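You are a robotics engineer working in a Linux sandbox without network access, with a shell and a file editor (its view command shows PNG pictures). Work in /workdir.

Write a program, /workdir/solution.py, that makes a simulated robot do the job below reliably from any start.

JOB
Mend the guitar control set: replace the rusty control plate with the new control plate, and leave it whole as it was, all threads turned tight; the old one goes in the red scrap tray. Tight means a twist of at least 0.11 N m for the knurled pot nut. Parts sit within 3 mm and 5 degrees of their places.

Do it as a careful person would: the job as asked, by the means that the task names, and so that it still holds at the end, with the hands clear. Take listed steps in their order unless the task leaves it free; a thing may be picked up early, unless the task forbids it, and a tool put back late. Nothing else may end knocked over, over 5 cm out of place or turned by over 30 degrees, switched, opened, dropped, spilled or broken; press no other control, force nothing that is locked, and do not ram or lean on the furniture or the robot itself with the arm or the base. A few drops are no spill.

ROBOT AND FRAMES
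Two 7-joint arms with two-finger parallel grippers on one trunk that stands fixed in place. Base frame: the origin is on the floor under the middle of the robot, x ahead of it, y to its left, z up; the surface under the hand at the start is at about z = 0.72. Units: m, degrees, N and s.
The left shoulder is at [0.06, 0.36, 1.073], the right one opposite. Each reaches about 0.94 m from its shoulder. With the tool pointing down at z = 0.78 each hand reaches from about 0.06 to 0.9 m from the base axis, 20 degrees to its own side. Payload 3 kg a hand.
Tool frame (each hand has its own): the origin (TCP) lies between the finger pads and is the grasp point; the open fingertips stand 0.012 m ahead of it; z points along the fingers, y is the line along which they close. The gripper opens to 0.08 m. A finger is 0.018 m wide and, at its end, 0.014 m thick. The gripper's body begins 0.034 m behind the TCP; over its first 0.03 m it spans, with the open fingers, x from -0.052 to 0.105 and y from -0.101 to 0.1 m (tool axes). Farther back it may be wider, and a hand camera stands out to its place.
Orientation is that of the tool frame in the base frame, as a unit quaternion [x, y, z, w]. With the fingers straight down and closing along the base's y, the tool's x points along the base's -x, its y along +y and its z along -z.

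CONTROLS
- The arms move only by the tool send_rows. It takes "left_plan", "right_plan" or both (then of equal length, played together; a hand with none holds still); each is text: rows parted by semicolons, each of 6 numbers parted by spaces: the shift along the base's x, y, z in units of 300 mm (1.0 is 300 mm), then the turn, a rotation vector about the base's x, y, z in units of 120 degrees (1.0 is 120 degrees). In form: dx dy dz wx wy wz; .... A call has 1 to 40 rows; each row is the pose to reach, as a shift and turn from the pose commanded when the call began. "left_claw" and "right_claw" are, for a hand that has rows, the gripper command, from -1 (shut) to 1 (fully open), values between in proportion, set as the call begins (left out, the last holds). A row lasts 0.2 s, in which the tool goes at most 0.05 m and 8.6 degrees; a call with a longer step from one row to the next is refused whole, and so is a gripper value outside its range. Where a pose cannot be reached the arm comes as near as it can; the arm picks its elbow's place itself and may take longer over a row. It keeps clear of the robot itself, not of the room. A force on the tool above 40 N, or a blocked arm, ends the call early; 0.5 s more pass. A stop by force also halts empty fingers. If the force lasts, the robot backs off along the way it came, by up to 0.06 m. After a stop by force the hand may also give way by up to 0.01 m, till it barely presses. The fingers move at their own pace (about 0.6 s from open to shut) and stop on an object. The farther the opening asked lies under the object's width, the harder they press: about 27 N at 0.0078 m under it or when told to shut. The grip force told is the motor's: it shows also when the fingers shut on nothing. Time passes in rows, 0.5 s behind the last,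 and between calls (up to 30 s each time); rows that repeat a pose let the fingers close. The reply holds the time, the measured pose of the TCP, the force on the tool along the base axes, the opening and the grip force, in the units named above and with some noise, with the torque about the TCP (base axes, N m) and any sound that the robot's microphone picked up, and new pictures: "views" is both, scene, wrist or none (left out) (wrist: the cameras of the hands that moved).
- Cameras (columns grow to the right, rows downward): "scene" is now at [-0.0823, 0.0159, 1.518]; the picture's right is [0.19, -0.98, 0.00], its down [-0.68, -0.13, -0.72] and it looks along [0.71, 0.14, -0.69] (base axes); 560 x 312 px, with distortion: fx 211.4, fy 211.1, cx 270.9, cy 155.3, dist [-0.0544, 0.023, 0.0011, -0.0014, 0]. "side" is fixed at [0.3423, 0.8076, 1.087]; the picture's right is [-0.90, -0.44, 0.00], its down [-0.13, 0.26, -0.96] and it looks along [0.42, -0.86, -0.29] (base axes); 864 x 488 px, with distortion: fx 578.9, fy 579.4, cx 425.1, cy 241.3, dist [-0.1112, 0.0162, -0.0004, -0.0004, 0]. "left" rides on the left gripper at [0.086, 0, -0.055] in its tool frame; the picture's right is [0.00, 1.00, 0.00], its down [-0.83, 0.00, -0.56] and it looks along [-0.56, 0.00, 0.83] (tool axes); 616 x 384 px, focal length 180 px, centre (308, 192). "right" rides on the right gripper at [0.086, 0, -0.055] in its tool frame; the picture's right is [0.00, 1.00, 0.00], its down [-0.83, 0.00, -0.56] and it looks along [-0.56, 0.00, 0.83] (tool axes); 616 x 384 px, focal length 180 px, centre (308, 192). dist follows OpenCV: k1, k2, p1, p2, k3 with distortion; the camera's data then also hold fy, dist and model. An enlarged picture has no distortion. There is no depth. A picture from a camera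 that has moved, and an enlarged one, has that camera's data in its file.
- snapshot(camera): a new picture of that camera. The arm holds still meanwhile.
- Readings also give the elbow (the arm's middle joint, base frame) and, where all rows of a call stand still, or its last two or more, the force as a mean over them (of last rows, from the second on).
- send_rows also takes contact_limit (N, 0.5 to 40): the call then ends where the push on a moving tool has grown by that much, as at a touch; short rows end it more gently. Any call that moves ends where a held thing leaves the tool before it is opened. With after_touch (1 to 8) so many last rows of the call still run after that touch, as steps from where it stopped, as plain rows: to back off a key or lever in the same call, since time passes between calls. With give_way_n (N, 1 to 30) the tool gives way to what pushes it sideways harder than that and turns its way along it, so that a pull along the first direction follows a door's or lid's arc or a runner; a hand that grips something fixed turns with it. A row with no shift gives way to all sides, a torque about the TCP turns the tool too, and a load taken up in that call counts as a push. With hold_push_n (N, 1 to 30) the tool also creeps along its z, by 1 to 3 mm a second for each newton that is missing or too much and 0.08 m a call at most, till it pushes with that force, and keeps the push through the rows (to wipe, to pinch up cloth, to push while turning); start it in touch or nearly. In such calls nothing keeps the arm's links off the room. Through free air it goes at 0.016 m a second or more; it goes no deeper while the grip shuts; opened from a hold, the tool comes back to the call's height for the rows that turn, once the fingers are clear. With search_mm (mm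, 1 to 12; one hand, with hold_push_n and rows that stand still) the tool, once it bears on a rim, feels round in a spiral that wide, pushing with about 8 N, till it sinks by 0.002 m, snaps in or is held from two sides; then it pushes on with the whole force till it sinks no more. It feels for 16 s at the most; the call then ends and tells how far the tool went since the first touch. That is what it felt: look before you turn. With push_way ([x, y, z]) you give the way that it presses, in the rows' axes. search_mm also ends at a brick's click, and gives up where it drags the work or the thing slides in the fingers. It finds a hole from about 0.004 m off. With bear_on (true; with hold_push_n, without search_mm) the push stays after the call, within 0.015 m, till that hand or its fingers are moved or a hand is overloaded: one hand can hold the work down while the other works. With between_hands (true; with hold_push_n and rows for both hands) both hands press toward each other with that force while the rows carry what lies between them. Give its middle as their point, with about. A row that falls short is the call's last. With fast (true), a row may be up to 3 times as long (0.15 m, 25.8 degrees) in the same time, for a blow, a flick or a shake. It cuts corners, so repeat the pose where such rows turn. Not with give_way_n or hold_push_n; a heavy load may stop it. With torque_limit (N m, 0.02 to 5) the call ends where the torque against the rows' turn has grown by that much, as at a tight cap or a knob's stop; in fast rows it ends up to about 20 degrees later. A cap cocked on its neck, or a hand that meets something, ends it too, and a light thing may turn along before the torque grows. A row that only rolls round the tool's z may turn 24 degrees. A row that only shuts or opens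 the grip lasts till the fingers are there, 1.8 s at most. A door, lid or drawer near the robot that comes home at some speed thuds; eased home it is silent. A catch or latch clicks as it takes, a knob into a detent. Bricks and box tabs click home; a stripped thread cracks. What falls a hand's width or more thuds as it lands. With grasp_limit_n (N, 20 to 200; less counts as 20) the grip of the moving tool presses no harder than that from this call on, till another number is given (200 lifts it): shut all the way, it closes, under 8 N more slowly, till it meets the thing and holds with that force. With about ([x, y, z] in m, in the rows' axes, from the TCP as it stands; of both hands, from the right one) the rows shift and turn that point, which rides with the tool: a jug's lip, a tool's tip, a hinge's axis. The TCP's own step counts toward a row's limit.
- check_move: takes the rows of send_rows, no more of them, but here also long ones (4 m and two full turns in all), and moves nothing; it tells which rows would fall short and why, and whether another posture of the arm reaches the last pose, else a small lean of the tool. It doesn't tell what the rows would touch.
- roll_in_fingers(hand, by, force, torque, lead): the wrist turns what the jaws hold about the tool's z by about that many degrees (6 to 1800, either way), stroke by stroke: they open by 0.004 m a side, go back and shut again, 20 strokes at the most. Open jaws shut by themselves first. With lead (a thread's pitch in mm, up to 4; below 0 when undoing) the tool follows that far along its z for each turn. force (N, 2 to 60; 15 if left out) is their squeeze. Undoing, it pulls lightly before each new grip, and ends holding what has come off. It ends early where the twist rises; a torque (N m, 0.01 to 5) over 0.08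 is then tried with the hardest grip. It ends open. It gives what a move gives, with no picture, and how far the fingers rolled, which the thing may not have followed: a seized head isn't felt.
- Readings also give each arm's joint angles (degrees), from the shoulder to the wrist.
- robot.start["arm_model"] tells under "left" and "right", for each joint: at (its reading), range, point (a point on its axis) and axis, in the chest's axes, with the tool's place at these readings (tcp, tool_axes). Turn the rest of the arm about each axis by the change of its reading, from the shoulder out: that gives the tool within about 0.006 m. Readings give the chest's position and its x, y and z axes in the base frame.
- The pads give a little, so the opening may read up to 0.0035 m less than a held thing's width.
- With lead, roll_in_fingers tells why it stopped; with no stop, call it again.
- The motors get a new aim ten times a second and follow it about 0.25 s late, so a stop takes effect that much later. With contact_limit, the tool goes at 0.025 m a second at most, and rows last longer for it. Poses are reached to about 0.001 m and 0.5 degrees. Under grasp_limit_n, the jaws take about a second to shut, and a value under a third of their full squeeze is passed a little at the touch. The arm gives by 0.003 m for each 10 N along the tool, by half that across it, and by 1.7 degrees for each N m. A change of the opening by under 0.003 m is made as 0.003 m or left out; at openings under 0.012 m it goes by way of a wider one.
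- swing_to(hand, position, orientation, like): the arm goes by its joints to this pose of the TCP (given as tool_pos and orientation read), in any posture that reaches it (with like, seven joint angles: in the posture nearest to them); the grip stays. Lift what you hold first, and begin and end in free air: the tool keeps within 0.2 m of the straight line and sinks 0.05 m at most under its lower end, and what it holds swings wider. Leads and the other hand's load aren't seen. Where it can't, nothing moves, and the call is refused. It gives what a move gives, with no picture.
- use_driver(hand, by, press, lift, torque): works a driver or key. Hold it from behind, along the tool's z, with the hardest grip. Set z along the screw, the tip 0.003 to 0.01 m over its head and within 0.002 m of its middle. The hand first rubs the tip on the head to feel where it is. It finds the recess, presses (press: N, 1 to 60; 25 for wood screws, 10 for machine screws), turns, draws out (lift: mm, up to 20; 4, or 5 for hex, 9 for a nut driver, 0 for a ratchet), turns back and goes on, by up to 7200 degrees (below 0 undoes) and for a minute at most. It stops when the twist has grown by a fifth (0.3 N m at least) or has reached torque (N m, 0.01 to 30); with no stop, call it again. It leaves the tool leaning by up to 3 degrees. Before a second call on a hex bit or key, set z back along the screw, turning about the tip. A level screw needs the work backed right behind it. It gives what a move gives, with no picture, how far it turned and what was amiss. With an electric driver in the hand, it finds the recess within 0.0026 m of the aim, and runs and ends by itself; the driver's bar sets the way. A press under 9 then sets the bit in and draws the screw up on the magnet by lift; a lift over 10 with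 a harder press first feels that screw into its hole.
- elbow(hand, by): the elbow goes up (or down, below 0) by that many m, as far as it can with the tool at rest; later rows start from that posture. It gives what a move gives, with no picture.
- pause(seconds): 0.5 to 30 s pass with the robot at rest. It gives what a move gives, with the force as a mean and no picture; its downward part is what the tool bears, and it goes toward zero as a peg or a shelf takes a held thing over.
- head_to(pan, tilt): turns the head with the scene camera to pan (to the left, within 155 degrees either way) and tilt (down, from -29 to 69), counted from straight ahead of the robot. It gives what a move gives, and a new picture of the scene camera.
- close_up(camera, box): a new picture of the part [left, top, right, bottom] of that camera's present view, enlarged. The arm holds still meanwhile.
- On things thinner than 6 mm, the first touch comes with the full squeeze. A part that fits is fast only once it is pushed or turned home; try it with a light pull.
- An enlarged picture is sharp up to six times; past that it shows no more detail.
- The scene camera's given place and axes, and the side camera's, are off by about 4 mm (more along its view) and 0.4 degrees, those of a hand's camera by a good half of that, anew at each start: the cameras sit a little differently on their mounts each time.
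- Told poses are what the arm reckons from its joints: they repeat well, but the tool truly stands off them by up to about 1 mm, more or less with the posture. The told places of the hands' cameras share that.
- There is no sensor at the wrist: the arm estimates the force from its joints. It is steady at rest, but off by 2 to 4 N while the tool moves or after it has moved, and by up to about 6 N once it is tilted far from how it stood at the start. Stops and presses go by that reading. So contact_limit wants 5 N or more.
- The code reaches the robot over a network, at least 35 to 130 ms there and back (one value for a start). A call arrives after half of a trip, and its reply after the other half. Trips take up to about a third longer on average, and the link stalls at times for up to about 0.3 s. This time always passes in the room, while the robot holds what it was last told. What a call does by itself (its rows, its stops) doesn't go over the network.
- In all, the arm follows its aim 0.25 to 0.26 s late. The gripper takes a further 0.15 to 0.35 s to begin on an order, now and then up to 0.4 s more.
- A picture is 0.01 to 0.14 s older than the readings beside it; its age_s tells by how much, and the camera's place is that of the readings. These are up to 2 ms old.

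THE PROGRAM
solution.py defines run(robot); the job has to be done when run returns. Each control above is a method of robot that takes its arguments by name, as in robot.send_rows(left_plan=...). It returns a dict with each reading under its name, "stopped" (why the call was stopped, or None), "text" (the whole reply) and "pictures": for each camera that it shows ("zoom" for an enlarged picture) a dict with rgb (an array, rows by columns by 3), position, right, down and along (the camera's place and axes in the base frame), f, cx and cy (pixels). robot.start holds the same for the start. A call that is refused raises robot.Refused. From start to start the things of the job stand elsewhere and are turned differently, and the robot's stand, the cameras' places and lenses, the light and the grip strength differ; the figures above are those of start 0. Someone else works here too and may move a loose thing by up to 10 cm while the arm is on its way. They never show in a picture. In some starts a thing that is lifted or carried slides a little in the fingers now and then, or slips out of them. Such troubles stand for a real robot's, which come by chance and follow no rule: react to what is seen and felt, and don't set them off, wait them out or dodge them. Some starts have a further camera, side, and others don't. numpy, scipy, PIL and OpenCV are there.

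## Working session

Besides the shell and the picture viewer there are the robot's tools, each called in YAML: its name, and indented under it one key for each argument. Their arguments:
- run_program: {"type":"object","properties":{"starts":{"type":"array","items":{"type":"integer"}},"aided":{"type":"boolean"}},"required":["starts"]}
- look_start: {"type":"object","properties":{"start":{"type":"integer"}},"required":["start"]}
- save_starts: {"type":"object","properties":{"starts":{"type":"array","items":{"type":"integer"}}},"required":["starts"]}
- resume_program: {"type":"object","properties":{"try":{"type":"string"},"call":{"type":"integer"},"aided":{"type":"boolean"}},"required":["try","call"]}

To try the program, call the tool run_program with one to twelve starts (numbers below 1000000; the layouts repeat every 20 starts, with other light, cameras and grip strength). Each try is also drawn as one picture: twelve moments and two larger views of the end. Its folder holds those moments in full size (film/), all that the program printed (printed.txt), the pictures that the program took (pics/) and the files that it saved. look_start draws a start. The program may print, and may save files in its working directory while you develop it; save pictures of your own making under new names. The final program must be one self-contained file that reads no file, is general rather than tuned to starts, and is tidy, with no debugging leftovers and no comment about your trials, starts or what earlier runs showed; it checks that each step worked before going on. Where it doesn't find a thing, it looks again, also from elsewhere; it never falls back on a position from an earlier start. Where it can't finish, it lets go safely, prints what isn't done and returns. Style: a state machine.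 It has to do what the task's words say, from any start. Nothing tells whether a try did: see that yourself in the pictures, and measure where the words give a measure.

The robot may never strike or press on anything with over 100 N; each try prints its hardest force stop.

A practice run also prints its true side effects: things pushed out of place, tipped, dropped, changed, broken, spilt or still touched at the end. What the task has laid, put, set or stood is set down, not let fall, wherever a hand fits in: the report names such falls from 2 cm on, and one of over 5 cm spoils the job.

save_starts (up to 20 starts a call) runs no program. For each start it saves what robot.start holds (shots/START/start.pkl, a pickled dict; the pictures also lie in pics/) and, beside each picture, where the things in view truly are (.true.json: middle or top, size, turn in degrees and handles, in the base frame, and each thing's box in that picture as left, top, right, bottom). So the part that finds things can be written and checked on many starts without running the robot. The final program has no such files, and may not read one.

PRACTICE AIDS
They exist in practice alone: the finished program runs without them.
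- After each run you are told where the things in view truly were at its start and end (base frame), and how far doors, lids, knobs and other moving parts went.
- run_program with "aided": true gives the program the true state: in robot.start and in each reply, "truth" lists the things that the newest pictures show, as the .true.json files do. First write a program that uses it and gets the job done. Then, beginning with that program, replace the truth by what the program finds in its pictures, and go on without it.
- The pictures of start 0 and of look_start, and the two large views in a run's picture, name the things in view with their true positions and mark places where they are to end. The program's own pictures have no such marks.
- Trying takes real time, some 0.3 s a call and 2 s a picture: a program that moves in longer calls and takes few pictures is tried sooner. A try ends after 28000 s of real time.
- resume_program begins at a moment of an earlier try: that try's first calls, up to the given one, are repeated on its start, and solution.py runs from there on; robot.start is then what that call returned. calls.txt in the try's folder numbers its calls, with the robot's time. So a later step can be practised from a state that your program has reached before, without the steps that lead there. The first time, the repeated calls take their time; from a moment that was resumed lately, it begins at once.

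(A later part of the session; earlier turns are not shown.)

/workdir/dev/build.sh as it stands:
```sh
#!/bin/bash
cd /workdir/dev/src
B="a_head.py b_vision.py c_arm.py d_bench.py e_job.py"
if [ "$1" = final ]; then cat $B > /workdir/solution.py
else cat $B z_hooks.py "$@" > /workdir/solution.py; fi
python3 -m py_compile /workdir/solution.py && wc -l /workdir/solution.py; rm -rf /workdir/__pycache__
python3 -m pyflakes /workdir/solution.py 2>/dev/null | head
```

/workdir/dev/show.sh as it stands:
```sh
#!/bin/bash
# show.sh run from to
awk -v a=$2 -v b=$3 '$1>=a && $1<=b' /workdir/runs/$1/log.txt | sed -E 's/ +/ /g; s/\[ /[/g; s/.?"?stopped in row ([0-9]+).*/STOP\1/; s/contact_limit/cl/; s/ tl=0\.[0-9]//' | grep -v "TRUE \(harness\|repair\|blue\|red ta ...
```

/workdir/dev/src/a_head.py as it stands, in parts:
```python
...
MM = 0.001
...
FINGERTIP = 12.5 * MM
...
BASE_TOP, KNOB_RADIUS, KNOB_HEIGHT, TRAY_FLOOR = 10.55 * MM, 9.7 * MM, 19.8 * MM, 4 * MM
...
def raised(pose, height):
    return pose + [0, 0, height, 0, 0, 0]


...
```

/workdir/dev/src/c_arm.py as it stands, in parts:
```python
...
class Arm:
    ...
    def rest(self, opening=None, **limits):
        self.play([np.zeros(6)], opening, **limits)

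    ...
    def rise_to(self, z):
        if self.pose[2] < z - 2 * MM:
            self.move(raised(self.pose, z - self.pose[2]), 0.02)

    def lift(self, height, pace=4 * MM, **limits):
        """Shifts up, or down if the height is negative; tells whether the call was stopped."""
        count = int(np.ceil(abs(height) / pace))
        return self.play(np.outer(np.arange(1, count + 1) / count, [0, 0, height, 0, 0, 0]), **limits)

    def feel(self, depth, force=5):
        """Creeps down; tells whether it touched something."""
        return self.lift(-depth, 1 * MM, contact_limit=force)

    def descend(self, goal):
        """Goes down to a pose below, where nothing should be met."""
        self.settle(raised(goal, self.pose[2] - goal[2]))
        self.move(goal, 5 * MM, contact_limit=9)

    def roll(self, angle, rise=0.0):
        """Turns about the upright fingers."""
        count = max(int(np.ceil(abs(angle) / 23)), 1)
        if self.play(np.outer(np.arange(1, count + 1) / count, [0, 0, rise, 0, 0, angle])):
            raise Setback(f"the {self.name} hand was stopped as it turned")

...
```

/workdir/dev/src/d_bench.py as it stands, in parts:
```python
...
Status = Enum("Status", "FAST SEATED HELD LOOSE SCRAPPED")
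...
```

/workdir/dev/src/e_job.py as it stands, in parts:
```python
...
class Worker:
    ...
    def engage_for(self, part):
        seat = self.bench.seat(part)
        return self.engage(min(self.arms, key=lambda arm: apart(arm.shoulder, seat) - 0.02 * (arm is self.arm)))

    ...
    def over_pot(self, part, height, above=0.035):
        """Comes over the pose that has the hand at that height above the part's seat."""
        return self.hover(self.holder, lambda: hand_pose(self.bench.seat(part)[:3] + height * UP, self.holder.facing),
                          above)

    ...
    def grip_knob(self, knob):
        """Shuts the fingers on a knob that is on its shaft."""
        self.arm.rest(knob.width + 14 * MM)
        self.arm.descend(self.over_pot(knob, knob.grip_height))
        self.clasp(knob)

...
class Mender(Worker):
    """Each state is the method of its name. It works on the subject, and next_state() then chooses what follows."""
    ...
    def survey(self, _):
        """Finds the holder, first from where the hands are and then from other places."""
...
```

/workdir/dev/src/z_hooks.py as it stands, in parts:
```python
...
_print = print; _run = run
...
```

```bash
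cd /workdir/dev; ./show.sh 028_start9 38 112 150 | grep -v "TRUE knurled pot\|TRUE new\|TRUE red"
```

```text
 38 67.8 r 8 [0. 0. 15.7 0. 0. 0. ] -> [585.7 -88.7 810.3] h=0.3 w=18.6 g=43.9 F=[0.7, -0.9, -1.6] Mz=-0.1 ['heard: pop']
 38 67.8 DROP outer knob
 39 68.8 r 1 [0. 0. 0. 0. 0. 0.] o=33 -> [585.7 -88.7 810.3] h=0.3 w=32.7 g=0.1 F=[0.6, -0.9, -1.3] Mz=-0.09 
 40 70.0 r 1 [0. 0. 0. 0. 0. 0.] o=0 -> [585.9 -88.2 811.8] h=0.3 w=0.0 g=34.2 F=[0.9, -2.3, 4.7] Mz=-0.13 ['heard: snap']
 40 70.0 !! SETBACK pull_knob the outer knob is not in the fingers
 40 70.0 == recover outer knob
 41 70.8 r 1 [0. 0. 0. 0. 0. 0.] -> [586. -88.2 811.8] h=0.3 w=0.0 g=33.6 F=[1.0, -2.4, 4.8] Mz=-0.12 
 42 72.2 r 1 [0. 0. 0. 0. 0. 0.] o=10 -> [585.7 -88.2 811.7] h=0.3 w=9.9 g=0.0 F=[1.8, -1.8, 0.5] Mz=-0.11 
 43 73.5 r 3 [0. 0. 14.3 0. 0. 0. ] -> [585.6 -88. 823.7] h=0.3 w=9.9 g=0.2 F=[2.1, -3.0, -1.9] Mz=-0.24 
 43 73.5 == find outer knob
 44 74.9 r 4 [-0.3 -0.2 76.8 0. 0. -0.5] -> [584.8 -88.5 901.4] h=-0.2 w=9.9 g=0.1 F=[0.3, -0.8, -0.9] Mz=-0.08 
 45 74.9 TRUE knurled control knob [0.585, -0.088, 0.79] -82.0 0
 46 78.4 r 14 [0.5 0.3 -0.9 0.1 -0.1 90.1] -> [585.6 -88.2 900.4] h=89.8 w=9.9 g=0.1 F=[0.7, -0.7, -1.3] Mz=-0.05 
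 47 78.4 fit KNOB [45, 47] q=0.74 [584.3 -88.3 780.5 0. 0. -89.2] d [-1. -0.1 0. 0. 0. 1. ] 
 47 78.4 == pick_up outer knob
 48 80.0 r 1 [0. 0. 0. 0. 0. 0.] o=32 -> [585.7 -88.3 900.2] h=89.7 w=32.0 g=0.1 F=[1.3, -1.2, -1.4] Mz=0.02 
 49 83.4 r 14 [-1.4 -0. -55.7 0. 0. -89.8] -> [584.5 -88. 844.7] h=-0.0 w=32.0 g=0.1 F=[1.1, -0.3, -0.3] Mz=0.04 
 50 83.4 fit KNOB [50] q=0.97 [584.7 -88. 780.5 0. 0. -89.2] d [0.4 0.3 0. 0. 0. -0.1] 
 51 86.4 r 11 [0.2 -0. -43.2 -0.2 0.1 -0.2] {'cl': 9} -> [584.3 -88.2 800.9] h=-0.0 w=32.0 g=0.1 F=[2.9, -0.8, 0.0] Mz=0.24 
 52 90.0 r 15 [0. 0. -15. 0. 0. 0.] {'cl': 5} -> [583.9 -87.4 785.9] h=-0.3 w=32.0 g=0.0 F=[3.2, -0.6, -1.2] Mz=0.06 
 53 91.3 r 3 [0. 0. 8.6 0. 0. 0. ] -> [583.8 -88.4 794.4] h=-0.5 w=32.0 g=0.1 F=[2.5, -0.8, -2.5] Mz=-0.18 
 54 92.5 r 3 [0.9 0.4 0. -0.1 0. 0.2] -> [585.2 -87.3 794.2] h=0.0 w=32.0 g=0.0 F=[1.8, -1.3, -1.3] Mz=-0.13 
 55 93.7 r 3 [-0.5 -0.7 0.2 0.2 -0. -0.2] -> [585. -88.3 795.2] h=0.0 w=32.0 g=0.0 F=[2.0, -1.2, -1.6] Mz=-0.2 
 56 93.7 fit KNOB [56] q=0.76 [584.5 -88.1 780.5 0. 0. -88.2] d [-0.1 -0. 0. 0. 0. 1. ] 
 57 95.1 r 1 [0. 0. 0. 0. 0. 0.] o=0 {'grasp_limit_n': 200} -> [585. -88.3 795.2] h=-0.1 w=18.4 g=43.8 F=[1.9, -0.7, -0.8] Mz=-0.08 
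 58 97.5 r 9 [0. 0. 35. 0. 0. 0.] -> [584.8 -88.8 829.8] h=-0.2 w=19.3 g=43.6 F=[1.5, -2.4, -15.0] Mz=-0.11 
 58 97.5 == park outer knob
 58 97.5 - free_spot outer knob
 59 98.9 r 9 [-129.4 58.9 59.2 0.2 -0.1 0.1] -> [506.5 -53.2 866.4] h=-0.3 w=0.0 g=34.2 F=[1.7, -1.5, -1.5] Mz=-0.04 [STOP5
 59 98.9 !! SETBACK park the right hand was stopped on its way
 59 98.9 == recover outer knob
 60 99.8 r 1 [0. 0. 0. 0. 0. 0.] -> [506.6 -53.2 866.3] h=-0.3 w=0.0 g=33.9 F=[1.4, -0.9, -1.5] Mz=-0.03 
 61 100.8 r 1 [0. 0. 0. 0. 0. 0.] o=10 -> [506.6 -53.2 866.2] h=-0.3 w=9.9 g=0.0 F=[1.5, -1.0, -1.5] Mz=-0.02 
 61 100.8 == find outer knob
 61 100.8 - search outer knob 
 62 102.2 r 4 [-40.4 0.3 37.8 -0.2 0.3 0.2] -> [466.1 -52.8 904.1] h=-0.2 w=9.9 g=0.0 F=[-0.1, -0.2, -0.5] Mz=-0.08 
 63 102.2 TRUE knurled control knob [0.53, -0.018, 0.79] -84.0 0
 63 102.2 TRUE knurled control knob [0.535, -0.071, 0.79] -72.0 0
 63 102.2 TRUE rusty control plate [0.529, -0.014, 0.771] -84.0 0
 63 102.2 cand [63] ['0.36 [531.7 -90.5 729. 0. ]', '0.34 [518.2 67. 729. 0. ]', '0.34 [521.2 34. 729. 0. ]']
 64 105.2 r 11 [33.2 -19. -0.1 0.2 -0. 70.1] -> [499.6 -71.6 903.8] h=70.0 w=9.9 g=0.0 F=[-0.3, -1.4, -1.5] Mz=0.11 
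 65 105.2 cand [65] ['0.33 [530.2 -92. 729. 0. ]', '0.33 [542.2 10. 729. 0. ]', '0.32 [507.7 -105.5 729. 0. ]']
 66 109.6 r 18 [-4.4 35.3 0.2 -0.2 0.1 -126.5] -> [495.3 -35.9 904.3] h=-56.5 w=9.9 g=0.2 F=[2.1, -2.4, -1.8] Mz=0.16 
 67 109.6 cand [67] ['0.38 [506.2 -99.5 729. 0. ]', '0.28 [491.2 65.5 729. 0. ]', '0.22 [512.2 68.5 729. 0. ]']
 67 109.6 - search outer knob 
 68 112.4 r 10 [-29.1 -17. -0.3 0.2 -0.1 56.3] -> [465.6 -53.5 904.3] h=-0.1 w=9.9 g=0.1 F=[1.1, 0.6, -1.9] Mz=-0.03 
 69 112.4 cand [69] ['0.79 [569.2 -75.5 729. 0. ]', '0.78 [581.2 -5. 729. 0. ]', '0.71 [560.2 -9.5 729. 0. ]']
 70 114.2 r 5 [103.6 -22. -55.3 -0.1 0.1 -0. ] -> [569.3 -75.7 848.4] h=-0.1 w=9.9 g=0.1 F=[-0.2, -1.3, -1.8] Mz=0.11 
 72 117.7 r 14 [-0.1 0.2 0.6 -0.2 0. 90. ] -> [569.2 -75.5 849.6] h=89.8 w=9.9 g=0.1 F=[-0.3, -0.3, -0.7] Mz=-0.03 
 73 117.7 fit KNOB [71, 73] q=0.47 [546.1 -70.5 781.7 90. 0. 272.3] d [-23.1 5. 52.7 90. 0. 272.3] 
 73 117.7 == pick_up outer knob
 74 120.2 r 1 [0. 0. 0. 0. 0. 0.] o=32 -> [569.2 -75.4 849.7] h=89.8 w=32.0 g=0.0 F=[-0.3, -0.3, -0.7] Mz=-0.05 
 75 124.6 r 19 [-31.1 4.6 -12. -29.5 -30.1 88.6] -> [538.3 -70.6 837.4] h=182.4 tl=38.1 w=32.0 g=0.0 F=[3.0, -1.3, -2.1] Mz=0.19 
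 76 124.6 fit KNOB [76] q=0.54 [543.3 -72. 781.7 90. 0. 270.1] d [-2.8 -1.4 0. 0. 0. -2.1] 
 77 126.0 r 3 [-3. -1.4 0.3 0.3 0.1 -2.1] -> [535.3 -72.4 837.5] h=180.0 tl=38.1 w=32.0 g=0.0 F=[2.3, -0.2, -1.8] Mz=0.22 
 78 128.8 r 11 [0. 0.4 -42.8 -0.1 0.1 0.1] {'cl': 9} -> [535.4 -71.9 794.4] h=180.0 tl=38.1 w=32.0 g=0.1 F=[1.9, -0.7, -3.4] Mz=0.28 
 79 131.2 r 15 [0. 0. -15. 0. 0. 0.] {'cl': 5} -> [535.1 -71.7 787.8] h=179.9 tl=38.1 w=32.0 g=0.1 F=[1.8, 0.5, -2.9] Mz=0.16 STOP9
 80 132.0 r 1 [0. 0. 0.8 0. 0. 0. ] -> [535.5 -72. 788.9] h=180.0 tl=38.1 w=32.0 g=0.0 F=[1.7, 0.7, -4.1] Mz=0.09 
 81 132.0 fit KNOB [81] q=0.43 [541.6 -70.9 781.7 90. 0. 273.4] d [-1.7 1.1 0. 0. 0. 3.3] 
 82 133.4 r 1 [0. 0. 0. 0. 0. 0.] o=0 {'grasp_limit_n': 200} -> [535.3 -71.8 788.8] h=179.8 tl=38.1 w=17.9 g=44.1 F=[1.3, 1.4, -3.7] Mz=0.08 
 83 135.8 r 9 [0. 0. 35. 0. 0. 0.] -> [535. -72.2 823.2] h=179.9 tl=37.8 w=18.4 g=44.3 F=[2.2, -0.8, -18.0] Mz=0.05 
 83 135.8 == park outer knob
 83 135.8 - free_spot outer knob
 84 137.1 r 3 [0. 0. 2.8 0. 0. -0. ] -> [535.1 -72.1 825.7] h=180.0 tl=37.9 w=18.6 g=43.6 F=[1.6, -0.5, -17.6] Mz=0.01 
 85 138.9 r 6 [-14.9 7.9 11.9 2.1 6.9 -33.7] -> [519.7 -63.8 837.5] h=146.4 tl=30.3 w=18.9 g=43.9 F=[3.1, -0.5, -16.2] Mz=0.02 
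 85 138.9 DROP outer knob
 86 140.1 r 1 [0. 0. 0. 0. 0. 0.] o=33 -> [520.7 -63.5 838.3] h=146.4 tl=30.7 w=32.9 g=0.0 F=[1.2, -0.1, -3.5] Mz=0.11 
 87 141.3 r 1 [0. 0. 0. 0. 0. 0.] o=0 -> [520.7 -63.6 838. ] h=146.3 tl=30.7 w=0.0 g=34.0 F=[1.2, -0.1, -3.5] Mz=0.09 
 87 141.3 !! SETBACK park the right hand was stopped on its way
 87 141.3 == recover outer knob
 88 142.1 r 1 [0. 0. 0. 0. 0. 0.] -> [520.7 -63.6 838. ] h=146.3 tl=30.7 w=0.0 g=33.9 F=[1.2, -0.1, -3.5] Mz=0.1 
 89 143.4 r 1 [0. 0. 0. 0. 0. 0.] o=10 -> [520.7 -63.6 838. ] h=146.3 tl=30.7 w=9.9 g=0.1 F=[1.2, -0.1, -3.6] Mz=0.09 
 89 143.4 == find outer knob
 89 143.4 - search outer knob 
 90 148.6 r 23 [-32. -1.9 60.3 34.8 -6.5 -130.4] -> [488.6 -65.7 898.1] h=12.7 tl=2.9 w=9.9 g=0.1 F=[1.2, 0.1, -2.2] Mz=0.07 
 91 150.0 r 4 [-2.9 -0. 5.9 0.6 -2.9 -12.9] -> [486. -65.8 904.6] h=-0.2 w=9.9 g=0.1 F=[1.3, -1.0, -3.6] Mz=-0.09 
 92 150.0 TRUE knurled control knob [0.541, -0.022, 0.79] -120.0 0
 92 150.0 TRUE knurled control knob [0.514, -0.069, 0.79] -104.0 0
 92 150.0 TRUE rusty control plate [0.543, -0.019, 0.771] -120.0 0
 92 150.0 cand [92] ['0.46 [536.2 -70.3 729. 0. ]', '0.35 [498.7 -79.3 729. 0. ]', '0.30 [557.2 69.2 729. 0. ]']
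 93 153.0 r 11 [32.8 -18.8 -0.6 -0.2 -0.3 70.1] -> [518.1 -84.3 903.4] h=69.8 w=9.9 g=0.1 F=[1.4, 0.0, -0.3] Mz=0.05 
 94 153.0 cand [94] ['0.70 [522.7 -35.8 729. 0. ]', '0.35 [527.2 -104.8 729. 0. ]', '0.23 [455.2 73.7 729. 0. ]']
 95 156.0 r 11 [4.6 48.5 -54.4 -0.2 0.4 -69.9] -> [522.4 -36.4 849.6] h=-0.2 w=9.9 g=0.0 F=[-0.2, 0.1, 0.2] Mz=0.11 
 97 159.5 r 14 [0.3 0.6 -0.6 0.6 0.1 90.1] -> [523.4 -35.1 848.3] h=90.0 w=9.9 g=0.0 F=[-0.5, 0.3, -0.8] Mz=0.04 
 98 159.5 fit KNOB [96, 98] q=0.32 [510.3 -67.9 781.7 90. 0. 151.1] d [-12.3 -32.1 52.7 90. 0. 151.1] 
 99 165.5 r 21 [-8.1 -13.6 55.7 -0.3 -0.2 -148.7] -> [515.4 -49.1 904.3] h=-58.6 w=9.9 g=0.1 F=[1.5, -0.1, -1.3] Mz=0.02 
 100 165.5 cand [100] ['0.73 [522.7 -88.3 729. 0. ]', '0.44 [527.2 10.7 729. 0. ]', '0.31 [557.2 70.7 729. 0. ]']
 101 168.3 r 10 [7.3 -39.2 -55.3 -0.1 0. 58.4] -> [522.1 -88. 849.5] h=-0.2 w=9.9 g=0.1 F=[0.4, 0.8, -1.9] Mz=0.1 
 103 171.8 r 14 [0.6 -0.3 -0.5 -0.1 0.3 90.1] -> [523.1 -88.5 848.9] h=89.7 w=9.9 g=0.0 F=[1.5, -0.5, -1.0] Mz=0.11 
 104 171.8 fit KNOB [102, 104] q=0.47 [525.2 -67. 781.7 90. 0. 281.9] d [2.5 21.4 52.7 90. 0. 281.9] 
 104 171.8 == pull_knob middle knob
 105 176.3 r 14 [-67.7 58.6 40.1 0.1 -0.1 -89.8] -> [454.7 -29.7 888.5] h=-0.1 w=9.9 g=0.0 F=[1.6, -0.7, -0.7] Mz=-0.03 
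 107 177.7 r 1 [0. 0. 0. 0. 0. 0.] o=32 -> [454.9 -29.5 888.6] h=-0.1 w=32.0 g=0.1 F=[1.6, -0.8, -0.6] Mz=-0.01 
 108 179.5 r 6 [130.5 -4.7 -59.6 -0.1 0.1 -0. ] -> [585.8 -35.1 828.8] h=-0.1 w=32.0 g=0.0 F=[2.2, 0.1, -1.5] Mz=0.14 
 109 179.5 fit HOLDER [109] q=0.10 [585.6 -31. 729. 0. 0. -89.8] d [0.2 -0.8 0. 0. 0. 0.3] 
 109 179.5 !! SETBACK pull_knob the holder is not where it was
 109 179.5 == recover middle knob
 110 180.6 r 1 [0. 0. 0. 0. 0. 0.] -> [585.7 -35.1 828.9] h=-0.1 w=32.0 g=0.1 F=[2.1, 0.0, -1.5] Mz=0.15 
 110 180.6 == find holder
 110 180.6 - search holder 
 111 182.2 r 5 [-40.3 5. 75.1 0.1 -0. -0. ] -> [545.9 -30.1 904.3] h=-0.1 w=32.0 g=0.0 F=[0.7, -0.4, -2.6] Mz=-0.02 
 112 182.2 cand [112] ['0.65 [542.9 -17.7 729. -120. ]', '0.43 [505.4 -0.2 729. 65. ]', '0.43 [560.4 14.8 729. -120. ]']
```

```bash
cd /workdir/dev; cat > src/x4.py <<'E'

def _run(robot):
    J=Mender(robot);_T['job']=J;J.survey(None);b=J.bench
    for knob in b.knobs:
        A=J.engage_for(knob)
        for rep,(turn,pace) in enumerate(((0,0),(0,0),(8,0),(8,4),(12,2),(10,0))):
            knob.status=Status.FAST
            J.grip_knob(knob);z0=A.pose[2];F=[];f0=_T['r'][A.name+'_force'][2];pop=False
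            for i in range(14 if not pace else 1):
                A.lift(.6*MM) if not pace else A.lift(12*MM,pace*MM)
                F.append((round((A.pose[2]-z0)*1000,1),round(_T['r'][A.name+'_force'][2]-f0,1)))
                if 'pop' in _T['r']['text']: pop=True;break
            _print(knob.name[0],rep,'pop' if pop else 'NOPOP',F[-4:])
            if pop: A.roll(turn)
            A.feel(A.pose[2]-z0+4*MM,6);A.rest(.032)
            A.rise_to(.825);A.rest(0);top=J.over_pot(knob,KNOB_HEIGHT+FINGERTIP,.015);A.descend(raised(top,6*MM));A.feel(24*MM,26);A.rise_to(.828)
E
./build.sh x4.py
```

```text
1322 /workdir/solution.py
```

run_program:
  starts: [9,6]
  aided: true

```text
start 9: the program ran to its end; ended at 393 s after 292 calls; force stops 0; side effects: none; picture: runs/029_start9/film.png
truly, at the start (base frame, m): new control plate middle [0.545, 0.165, 0.739], turned -90.0 degrees; knurled pot nut middle [0.585, -0.034, 0.775], turned -90.0 degrees; knurled control knob middle [0.585, -0.034, 0.79], turned -90.0 degrees; knurled pot nut middle [0.585, -0.088, 0.775], turned -90.0 degrees; knurled control knob middle [0.585, -0.088, 0.79], turned -90.0 degrees; rusty control plate middle [0.585, -0.03, 0.771], turned -90.0 degrees; scrap tray top [0.595, -0.23, 0.733], turned -90.0 degrees; red scrap tray middle [0.595, -0.23, 0.74], turned -90.0 degrees; harness holder middle [0.585, -0.03, 0.761], turned -90.0 degrees; repair parts board middle [0.595, -0.03, 0.729], turned -90.0 degrees; blue flannel middle [0.73, -0.451, 0.737], its own corners [[0.7, -0.378, 0.721], [0.656, -0.478, 0.722], [0.753, -0.547, 0.727], [0.804, -0.371, 0.723]], 30% lying open; repair leaflet middle [0.828, -0.04, 0.853], turned -88.0 degrees
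truly, at the end (base frame, m): new control plate middle [0.546, 0.165, 0.739], turned -90.0 degrees; knurled pot nut middle [0.589, -0.038, 0.775], turned -88.0 degrees; knurled control knob middle [0.589, -0.038, 0.79], turned -88.0 degrees; knurled pot nut middle [0.59, -0.092, 0.775], turned -84.0 degrees; knurled control knob middle [0.59, -0.092, 0.79], turned -89.0 degrees; rusty control plate middle [0.589, -0.034, 0.771], turned -88.0 degrees; scrap tray top [0.596, -0.23, 0.733], turned -90.0 degrees; harness holder middle [0.589, -0.034, 0.761], turned -88.0 degrees; repair parts board middle [0.596, -0.03, 0.729], turned -90.0 degrees; red scrap tray middle [0.596, -0.23, 0.74], turned -90.0 degrees; repair leaflet middle [0.828, -0.04, 0.853], turned -88.0 degrees; blue flannel middle [0.73, -0.451, 0.737], its own corners [[0.7, -0.378, 0.721], [0.656, -0.478, 0.722], [0.753, -0.547, 0.727], [0.804, -0.371, 0.723]], 30% lying open
o 0 pop [(np.float64(0.0), -2.5), (np.float64(0.0), -4.7), (np.float64(0.1), -5.6), (np.float64(3.5), -1.4)]
o 1 NOPOP [(np.float64(3.8), -12.3), (np.float64(5.1), -12.9), (np.float64(5.2), -12.6), (np.float64(5.3), -12.4)]
o 2 NOPOP [(np.float64(3.8), -13.3), (np.float64(4.9), -14.0), (np.float64(5.0), -13.6), (np.float64(6.3), -14.1)]
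o 3 NOPOP [(np.float64(7.5), -12.6)]
o 4 NOPOP [(np.float64(12.1), -14.8)]
o 5 NOPOP [(np.float64(4.4), -13.3), (np.float64(4.6), -13.0), (np.float64(4.8), -13.3), (np.float64(5.9), -13.9)]
m 0 pop [(np.float64(0.0), -1.8), (np.float64(0.0), -3.3), (np.float64(1.2), -0.7)]
m 1 NOPOP [(np.float64(1.7), -13.6), (np.float64(3.0), -16.0), (np.float64(2.8), -16.0), (np.float64(4.1), -15.6)]
m 2 NOPOP [(np.float64(1.7), -15.3), (np.float64(1.6), -15.3), (np.float64(3.0), -16.4), (np.float64(3.1), -16.4)]
m 3 NOPOP [(np.float64(13.7), 3.7)]
m 4 NOPOP [(np.float64(11.7), -17.1)]
m 5 NOPOP [(np.float64(3.7), -16.4), (np.float64(3.6), -16.4), (np.float64(5.1), -16.5), (np.float64(5.0), -16.4)]
calls 292 t 393.4 cpu 9

start 6: the program ran to its end; ended at 401 s after 299 calls; force stops 0; side effects: none; picture: runs/029_start6/film.png
truly, at the start (base frame, m): new control plate middle [0.695, 0.215, 0.739], turned -90.0 degrees; knurled pot nut middle [0.735, 0.016, 0.775], turned -90.0 degrees; knurled control knob middle [0.735, 0.016, 0.79], turned -90.0 degrees; knurled pot nut middle [0.735, -0.038, 0.775], turned -90.0 degrees; knurled control knob middle [0.735, -0.038, 0.79], turned -90.0 degrees; rusty control plate middle [0.735, 0.02, 0.771], turned -90.0 degrees; scrap tray top [0.745, -0.18, 0.733], turned -90.0 degrees; red scrap tray middle [0.745, -0.18, 0.74], turned -90.0 degrees; harness holder middle [0.735, 0.02, 0.761], turned -90.0 degrees; repair parts board middle [0.745, 0.02, 0.729], turned -90.0 degrees; blue flannel middle [0.88, -0.401, 0.737], its own corners [[0.85, -0.328, 0.721], [0.806, -0.429, 0.722], [0.903, -0.497, 0.727], [0.954, -0.321, 0.723]], 30% lying open
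truly, at the end (base frame, m): new control plate middle [0.696, 0.215, 0.739], turned -90.0 degrees; knurled pot nut middle [0.74, 0.013, 0.775], turned -87.0 degrees; knurled control knob middle [0.74, 0.013, 0.79], turned -84.0 degrees; knurled pot nut middle [0.744, -0.041, 0.775], turned -87.0 degrees; knurled control knob middle [0.744, -0.041, 0.79], turned -87.0 degrees; rusty control plate middle [0.74, 0.017, 0.771], turned -87.0 degrees; scrap tray top [0.746, -0.18, 0.733], turned -90.0 degrees; harness holder middle [0.74, 0.017, 0.761], turned -87.0 degrees; repair parts board middle [0.746, 0.02, 0.729], turned -90.0 degrees; red scrap tray middle [0.746, -0.18, 0.74], turned -90.0 degrees; repair leaflet middle [0.993, 0.019, 0.853], turned -98.0 degrees; blue flannel middle [0.88, -0.401, 0.737], its own corners [[0.85, -0.328, 0.721], [0.806, -0.429, 0.722], [0.903, -0.497, 0.727], [0.954, -0.321, 0.723]], 30% lying open
o 0 pop [(np.float64(0.0), -2.2), (np.float64(0.0), -3.1), (np.float64(0.0), -5.6), (np.float64(5.4), -2.0)]
o 1 NOPOP [(np.float64(3.0), -11.1), (np.float64(3.5), -11.2), (np.float64(4.0), -11.3), (np.float64(4.4), -11.4)]
o 2 NOPOP [(np.float64(2.7), -10.4), (np.float64(3.0), -10.5), (np.float64(3.6), -10.9), (np.float64(4.1), -10.8)]
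o 3 NOPOP [(np.float64(8.0), -14.5)]
o 4 NOPOP [(np.float64(8.8), -10.6)]
o 5 NOPOP [(np.float64(4.4), -9.8), (np.float64(4.6), -10.6), (np.float64(5.2), -10.9), (np.float64(5.7), -11.2)]
m 0 pop [(np.float64(0.0), -2.8), (np.float64(0.0), -5.4), (np.float64(0.0), -7.7), (np.float64(2.2), -0.1)]
m 1 NOPOP [(np.float64(1.4), -13.6), (np.float64(2.4), -13.9), (np.float64(2.7), -12.5), (np.float64(3.4), -13.6)]
m 2 NOPOP [(np.float64(3.0), -13.5), (np.float64(3.5), -12.8), (np.float64(4.1), -13.5), (np.float64(4.8), -13.6)]
m 3 NOPOP [(np.float64(5.8), -14.2)]
m 4 NOPOP [(np.float64(7.2), -13.4)]
m 5 NOPOP [(np.float64(2.0), -12.8), (np.float64(2.7), -13.4), (np.float64(3.0), -13.4), (np.float64(3.5), -12.6)]
calls 299 t 400.7 cpu 9
```

```bash
cd /workdir/dev/src && cat a_head.py b_vision.py
```

```text
"""Replace the rusty plate of a guitar control set.

A state machine pulls the two knobs, undoes the two nuts, lays the old plate in the scrap tray, fits the new plate,
tightens the nuts and pushes the knobs home. Things are found by fitting their outlines to the hand cameras' pictures.

Lengths are in metres and angles in degrees. A pose is (x, y, z, roll, pitch, yaw) in the base frame. A hand's heading
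is the level direction in which its camera looks; the fingers close across it.
"""
from collections import Counter, namedtuple
from contextlib import suppress
from enum import Enum

import cv2
import numpy as np
from scipy.spatial.transform import Rotation, Slerp

MM = 0.001
UP = np.array([0.0, 0.0, 1.0])
TABLE_Z = 0.72
BOARD_Z = TABLE_Z + 9 * MM
CLEAR_Z = BOARD_Z + 0.097
CELL = 2 * MM

FINGERS_DOWN = Rotation.from_quat([0, 1, 0, 0])
CAMERA_PLACE = np.array([0.086, 0.0, -0.055])
CAMERA_AXES = np.array([[0, 1, 0], [-0.8268, 0, -0.5625], [-0.5625, 0, 0.8268]])
CAMERA_FOCAL, CAMERA_HALF = 180.0, np.array([308, 192])
FINGERTIP = 12.5 * MM
WRIST_BACK, WRIST_REACH = 0.21, 0.79
LEAN_BACK, LEAN_AHEAD = -20, 38

POTS = (58 * MM, 4 * MM)
PLATE_SEAT, NUT_SEAT, THREAD_TOP, KNOB_SEAT, SHAFT_TOP = 41 * MM, 43 * MM, 48 * MM, 51 * MM, 64 * MM
BASE_TOP, KNOB_RADIUS, KNOB_HEIGHT, TRAY_FLOOR = 10.55 * MM, 9.7 * MM, 19.8 * MM, 4 * MM
LEAD = 0.8 * MM / 360
STROKE, THREAD_STROKES = 270.0, 8
NUT_SQUEEZE, KNOB_PUSH = 36, 26


# ---------------------------------------------------------------- geometry

def wrap(angle, period=360.0):
    return (angle + period / 2) % period - period / 2


def direction(angle):
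    return np.array([np.cos(np.radians(angle)), np.sin(np.radians(angle)), 0.0])


def bearing(vector):
    return float(np.degrees(np.arctan2(vector[1], vector[0])))


def apart(a, b):
    """Level distance between two points."""
    return float(np.hypot(a[0] - b[0], a[1] - b[1]))


def yawed(angle):
    return Rotation.from_euler("z", angle, degrees=True)


def turn_of(pose):
    return Rotation.from_euler("xyz", pose[3:], degrees=True)


def pose_of(position, turn):
    return np.r_[position, turn.as_euler("xyz", degrees=True)]


def tilt(pose):
    return float(np.degrees(np.arccos(np.clip(turn_of(pose).apply(UP)[2], -1, 1))))


def level_pose(position, yaw=0.0):
    return np.r_[position[:3], 0.0, 0.0, yaw]


def hand_pose(position, heading, lean=0.0):
    """Fingers down; a lean tips the wrist toward the heading."""
    return pose_of(position, yawed(heading) * FINGERS_DOWN * Rotation.from_euler("y", lean, degrees=True))


def raised(pose, height):
    return pose + [0, 0, height, 0, 0, 0]


def compose(outer, inner):
    return pose_of(point_on(outer, *inner[:3]), turn_of(outer) * turn_of(inner))


def inverse(pose):
    back = turn_of(pose).inv()
    return pose_of(-back.apply(pose[:3]), back)


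def point_on(pose, along=0.0, across=0.0, height=0.0):
    return pose[:3] + turn_of(pose).apply([along, across, height])


# ---------------------------------------------------------------- shapes
# A shape is a list of (kind, vertices), nearest the camera first. A "solid" shows its silhouette and hides what
# follows, a "cover" only hides, and a "loop" is a closed edge. The builders take millimetres.

def ring(radius, z, along=0.0, corners=32):
    angles = np.linspace(0, 2 * np.pi, corners, endpoint=False)
    return np.c_[along + radius * np.cos(angles), radius * np.sin(angles), np.full(corners, z)] * MM


def lathe(*profile):
    return np.vstack([ring(radius, z) for radius, z in profile])


def rectangle(length, width, z, along=0.0):
    return np.array([[along + x * length / 2, y * width / 2, z] for x, y in ((1, 1), (-1, 1), (-1, -1), (1, -1))]) * MM


def block(length, width, bottom, top, bevel=0.0):
    return np.vstack([rectangle(length, width, bottom), rectangle(length, width, top - bevel),
                      rectangle(length - 2 * bevel, width - 2 * bevel, top)])


def hull(points):
    return points[cv2.convexHull(points[:, :2].astype(np.float32), returnPoints=False)[:, 0]]


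def shifted(shape, along=0.0, height=0.0):
    return [(kind, vertices + [along, 0, height]) for kind, vertices in shape]


def placed(shape, pose):
    turn = turn_of(pose).as_matrix()
    return [(kind, vertices @ turn.T + pose[:3]) for kind, vertices in shape]


def fingers(opening):
    """What the gripper hides, in the tool frame."""
    half = opening / MM / 2
    sections = ((-0.5, 15, 9.7, 12.5), (-0.5, 15, 9.7, -8), (3, 28, 12, -30), (0, 30, 12, -46))
    covers = [np.array([[x * depth, side * (half + y), z] for inner, outer, depth, z in pair
                        for x in (-1, 1) for y in (inner, outer)]) * MM
              for side in (-1, 1) for pair in zip(sections, sections[1:])]
    return [("cover", vertices) for vertices in covers + [block(50, 200, -50, -38)]]


def gripper_points(opening):
    """Points all through the fingers, the gripper's body and the wrist, in the tool frame."""
    half = opening / MM / 2
    boxes = (np.mgrid[-9:9:4j, half:half + 14:3j, -8:10:3j], np.mgrid[-12:12:4j, half:half + 28:5j, -34:-20:2j],
             np.mgrid[-52:105:24j, 0:101:15j, -64:-34:4j], np.mgrid[-55:55:14j, 0:55:7j, -200:-64:14j])
    points = np.vstack([box.reshape(3, -1).T for box in boxes]) * MM
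    return np.vstack([points, points * [1, -1, 1]])


PLATE_RIM = hull(np.vstack([ring(18.8, 2, 62.05, 48), ring(12.8, 2, -68.1, 48)]))
PLATE_CUTS = [ring(5.05, 2, 58), ring(5.05, 2, 4), rectangle(27.9, 5, 2, -48.2)]
PLATE = [("loop", cut) for cut in PLATE_CUTS] + [("solid", np.vstack([PLATE_RIM, PLATE_RIM - 2 * MM * UP]))]
KNOB = [("solid", lathe((9.7, 0), (9.7, 11.8), (9.0, 15.2), (7.1, 17.9), (4.9, 19.3), (2.6, 19.8)))]
NUT = [("loop", ring(5.2, 6)), ("loop", ring(7.8, 6)), ("solid", lathe((7.8, 0), (7.8, 6)))]
SHAFT = [("loop", ring(2.15, 64)), ("solid", lathe((3, 50), (3, 63.2), (2.15, 64)))]
BUSH = [("solid", lathe((4.75, 43), (4.75, 50)))]
STAND = [("cover", block(170, 32, 9, 41)), ("solid", block(189.3, 78.9, 0, 10.55, 0.4))]
TRAY = [("loop", rectangle(194, 94, 21)), ("solid", block(199.4, 99.4, 0, 20.6))]

# What a search looks for: level outlines, and weights on log red, green and blue that tell the thing from the bench.
Look = namedtuple("Look", "outlines tint cell yaw_period")
HOLDER_LOOK = Look([rectangle(190, 80, 9), PLATE_RIM + PLATE_SEAT * UP], (-1, 0, 0.3), 2.5 * MM, 360)
TRAY_LOOK = Look([rectangle(198, 98, 20)], (1, -1, 0), 2.5 * MM, 180)
NEW_LOOK = Look([PLATE_RIM], (-1, 0, 1), 2 * MM, 360)
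RUSTY_LOOK = Look([PLATE_RIM], (1, -1.4, 0), 2 * MM, 360)
KNOB_LOOK = Look([ring(11, 10)], (-0.5, 0, 0), 1.5 * MM, 1)
NUT_LOOK = Look([ring(7.8, 5), ring(5.2, 6)], (0, 0, -1), 0.7 * MM, 1)


# ---------------------------------------------------------------- vision

class View:
    """A hand camera's picture with the pose of the hand that took it."""

    def __init__(self, picture, hand, opening, mount):
        self.image = cv2.GaussianBlur(np.asarray(picture["rgb"], np.float32)[..., :3], (0, 0), 0.8)
        self.focal, self.centre = picture["f"], np.array([picture["cx"], picture["cy"]]) - 0.5
        self.hand = hand
        self.set_mount(mount)
        self.open_sight = np.ones(self.image.shape[:2], np.uint8)
        self.block_out(fingers(opening), hand)

    def block_out(self, shape, pose):
        for _, vertices in placed(shape, pose):
            hide(self.open_sight, self.project(vertices))

    def set_mount(self, mount):
        """The mount is the camera's shift and rotation vector from its nominal place, in the tool frame."""
        self.eye = point_on(self.hand, *(CAMERA_PLACE + mount[:3]))
        self.axes = CAMERA_AXES @ (turn_of(self.hand) * Rotation.from_rotvec(mount[3:], degrees=True)).as_matrix().T

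    def project(self, points):
        seen = (points - self.eye) @ self.axes.T
        return self.focal * seen[..., :2] / np.maximum(seen[..., 2:], 1e-3) + self.centre

    def same_sight(self, pose, z):
        """The pose, shifted along its line of sight to the height z."""
        return np.r_[self.eye + (pose[:3] - self.eye) * (z - self.eye[2]) / (pose[2] - self.eye[2]), pose[3:]]

    def colours(self, pixels):
        pixels = pixels.astype(np.float32)
        return cv2.remap(self.image, pixels[..., 0], pixels[..., 1], cv2.INTER_LINEAR, borderMode=cv2.BORDER_REPLICATE)

    def shows(self, pixels, sight=None):
        sight = self.open_sight if sight is None else sight
        inner = np.clip(pixels, 3, np.array(sight.shape[::-1]) - 4)
        index = inner.round().astype(int)
        return (inner == pixels).all(-1) & (sight[index[..., 1], index[..., 0]] > 0)

    def overhead(self, grid, z):
        """The picture laid on the level plane at z, and where it is valid."""
        pixels = self.project(np.dstack([grid, np.full(grid.shape[:2], z)]))
        valid = cv2.erode(self.shows(pixels).astype(np.uint8), np.ones((3, 3), np.uint8))
        return self.colours(pixels), valid.astype(np.float32)


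def hide(sight, pixels):
    outline = cv2.convexHull(np.clip(pixels, -5000, 5000).round().astype(np.int32))
    cv2.fillConvexPoly(sight, outline, 0)
    cv2.polylines(sight, [outline], True, 0, 4)


def stations(line, spacing):
    """Even steps along a line: their segments, shares of those, and normals."""
    steps = np.diff(line, axis=0)
    lengths = np.linalg.norm(steps, axis=1) + 1e-9
    run = np.r_[0, np.cumsum(lengths)]
    marks = np.arange(min(spacing, run[-1]) / 2, min(run[-1], 2000 * spacing), spacing)
    segment = np.clip(np.searchsorted(run, marks) - 1, 0, len(steps) - 1)
    normals = steps[segment][:, ::-1] * [1, -1] / lengths[segment, None]
    return segment, ((marks - run[segment]) / lengths[segment])[:, None], normals


def visible_edges(view, shape, pose):
    """Points on the edges that the view should show, in the shape's frame, and their normals in the picture."""
    sight, points, normals = view.open_sight.copy(), [], []
    for (kind, own), (_, vertices) in zip(shape, placed(shape, pose)):
        pixels = view.project(vertices)
        order = np.arange(len(own))
        if kind != "loop":
            order = cv2.convexHull(pixels.astype(np.float32), returnPoints=False)[:, 0]
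        if kind != "cover":
            order = np.r_[order, order[0]]
            segment, share, across = stations(pixels[order], 4.0)
            spots = own[order[segment]] * (1 - share) + own[order[segment + 1]] * share
            shown = view.shows(view.project(pose[:3] + turn_of(pose).apply(spots)), sight)
            points.append(spots[shown])
            normals.append(across[shown])
        if kind != "loop":
            hide(sight, pixels)
    return np.vstack(points), np.vstack(normals)


def nearest_edges(view, pixels, normals, reach):
    """How far along each normal the picture has an edge, and how clear that edge is."""
    if not len(pixels):
        return np.zeros(0), np.zeros(0)
    offsets = np.arange(-reach - 1.5, reach + 1.6, 0.5)
    colours = view.colours(pixels[:, None] + normals[:, None] * offsets[None, :, None])
    slope = np.linalg.norm(colours[:, 4:] - colours[:, :-4], axis=2)
    contrast = slope / (np.linalg.norm(colours[:, 2:-2], axis=2) + 60)
    before, here, after, offsets = slope[:, :-2], slope[:, 1:-1], slope[:, 2:], offsets[3:-3]
    merit = np.minimum(contrast[:, 1:-1], 0.25) ** 0.7 * (here >= before) * (here > after)
    best = np.arange(len(pixels)), (merit * np.exp(-(offsets / reach) ** 2)).argmax(1)
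    fine = 0.25 * (before - after)[best] / np.minimum((before - 2 * here + after)[best], -1e-6)
    found = merit[best] > 0
    return found * (offsets[best[1]] + fine), found * np.clip(contrast[:, 1:-1][best] / 0.12, 0, 1)


def fit(views, shape, pose, spread, reaches=(12, 8, 6, 4, 3, 2, 2), mount=None):
    """Moves a pose, within its spread, till the shape's edges lie on the pictures' edges.

    Returns the pose and the share of the edges that the pictures confirm. A mount that is given is fitted too,
    in place.
    """
    first = np.r_[pose, [] if mount is None else mount]
    spread = np.r_[spread, [] if mount is None else [3 * MM] * 3 + [0.4] * 3]
    state, free = first.copy(), np.flatnonzero(spread)

    def pixels_at(values, edges):
        for view in views if mount is not None else ():
            view.set_mount(values[6:])
        turn = turn_of(values[:6]).as_matrix()
        return [view.project(points @ turn.T + values[:3]) for view, (points, _) in zip(views, edges)]

    for reach in reaches:
        edges = [visible_edges(view, shape, state[:6]) for view in views]
        normals = np.vstack([across for _, across in edges])
        if len(normals) < 15:
            return np.array(pose, float), 0.0
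        pixels = pixels_at(state, edges)
        misses, clarity = np.hstack([nearest_edges(view, spots, across, reach)
                                     for view, spots, (_, across) in zip(views, pixels, edges)])
        nudged = [np.vstack(pixels_at(state + nudge, edges)) for nudge in 1e-3 * np.diag(spread)[free]]
        slopes = np.array([((spots - np.vstack(pixels)) * normals).sum(1) / 1e-3 for spots in nudged]).T
        step, strayed = np.zeros(len(free)), (state - first)[free] / spread[free]
        for softness in (reach / 2, reach / 3, reach / 4, reach / 4):
            weights = clarity / (1 + ((misses - slopes @ step) / max(softness, 0.6)) ** 2) ** 2 / 4
            step = np.linalg.solve(slopes.T @ (slopes * weights[:, None]) + np.eye(len(free)),
                                   slopes.T @ (weights * misses) - strayed)
        state[free] += step * spread[free]
        pixels_at(state, edges)
    if mount is not None:
        mount[:] = state[6:]
    return state[:6], float(np.mean(clarity * (abs(misses - slopes @ step) < 1.2)))


def best_fit(views, shape, guesses, spread):
    """The best fit from several guesses; the first one stands unless another is clearly better."""
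    results = [fit(views, shape, guess, spread) for guess in guesses]
    best = max(results, key=lambda result: result[1])
    return best if best[1] > results[0][1] + 0.03 else results[0]


def level_grid(centre, radius, cell):
    steps = np.arange(-radius, radius + cell / 2, cell)
    return np.dstack(np.meshgrid(centre[0] + steps, centre[1] + steps))


def level_maps(views, grid, z):
    """The views' mean log colours on a level plane, their edges (strength and doubled direction), and what they show."""
    logs, edges, count = 0.0, 0.0, 0.0
    for view in views:
        colours, valid = view.overhead(grid, z)
        colours, valid = np.log(colours + 20), valid[..., None]
        down, across = np.gradient(colours, axis=(0, 1))
        xx, yy, xy = (across ** 2).sum(2), (down ** 2).sum(2), (across * down).sum(2)
        edges = edges + np.dstack([xx - yy, 2 * xy]) / (xx + yy + 0.008)[..., None] * valid
        logs, count = logs + colours * valid, count + valid
    share = 1 / np.maximum(count, 1)
    return logs * share, cv2.GaussianBlur(edges * share, (0, 0), 1.0), np.minimum(count[..., 0], 1)


def stencils(outline, yaw, cell):
    """The edges of an outline that is turned by yaw, the area within it and a band round it."""
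    size = int(np.linalg.norm(outline[:, :2], axis=1).max() / cell) + 6
    line = yawed(yaw).apply(np.vstack([outline, outline[0]]))[:, :2] / cell + size
    segment, share, normals = stations(line, 0.5)
    column, row = (line[segment] * (1 - share) + line[segment + 1] * share).round().astype(int).T
    edges = np.zeros((2 * size + 1, 2 * size + 1, 2), np.float32)
    np.add.at(edges, (row, column), np.c_[normals[:, 0] ** 2 - normals[:, 1] ** 2, 2 * normals.prod(1)])
    area = cv2.fillConvexPoly(np.zeros(edges.shape[:2], np.float32), line.round().astype(np.int32), 1.0)
    band = cv2.dilate(area, np.ones((9, 9), np.uint8)) - cv2.dilate(area, np.ones((3, 3), np.uint8))
    return edges / len(segment), area / area.sum(), band / band.sum()


def overlap(field, stencil):
    return cv2.filter2D(field.astype(np.float32), -1, stencil, borderType=cv2.BORDER_CONSTANT)


def candidates(views, look, centre, radius, count=3):
    """The likeliest level poses, at the centre's height, of a thing with that look, each with its merit."""
    grid = level_grid(centre, radius, look.cell)
    maps = [level_maps(views, grid, centre[2] + outline[0, 2]) for outline in look.outlines]
    logs, _, shown = maps[0]
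    tint = logs @ look.tint
    tint = (tint - np.median(tint[shown > 0])) * shown if shown.any() else shown
    merit, best_yaw = np.full(shown.shape, -1.0), np.zeros(shown.shape)
    for yaw in range(0, look.yaw_period, 5):
        edges, areas, bands = zip(*(stencils(outline, yaw, look.cell) for outline in look.outlines))
        match = sum(overlap(field[..., k], stencil[..., k])
                    for (_, field, _), stencil in zip(maps, edges) for k in (0, 1)) / len(maps)
        match += 0.4 * np.tanh(overlap(tint, areas[0] - bands[0]) / 0.5)
        best_yaw[match > merit] = wrap(yaw)
        merit = np.maximum(merit, match)
    found = []
    for _ in range(count):
        index = np.unravel_index(merit.argmax(), merit.shape)
        found.append((level_pose(np.r_[grid[index], centre[2]], best_yaw[index]), float(merit[index])))
        merit[np.linalg.norm(grid - grid[index], axis=2) < 14 * look.cell] = -1.0
    return found
```

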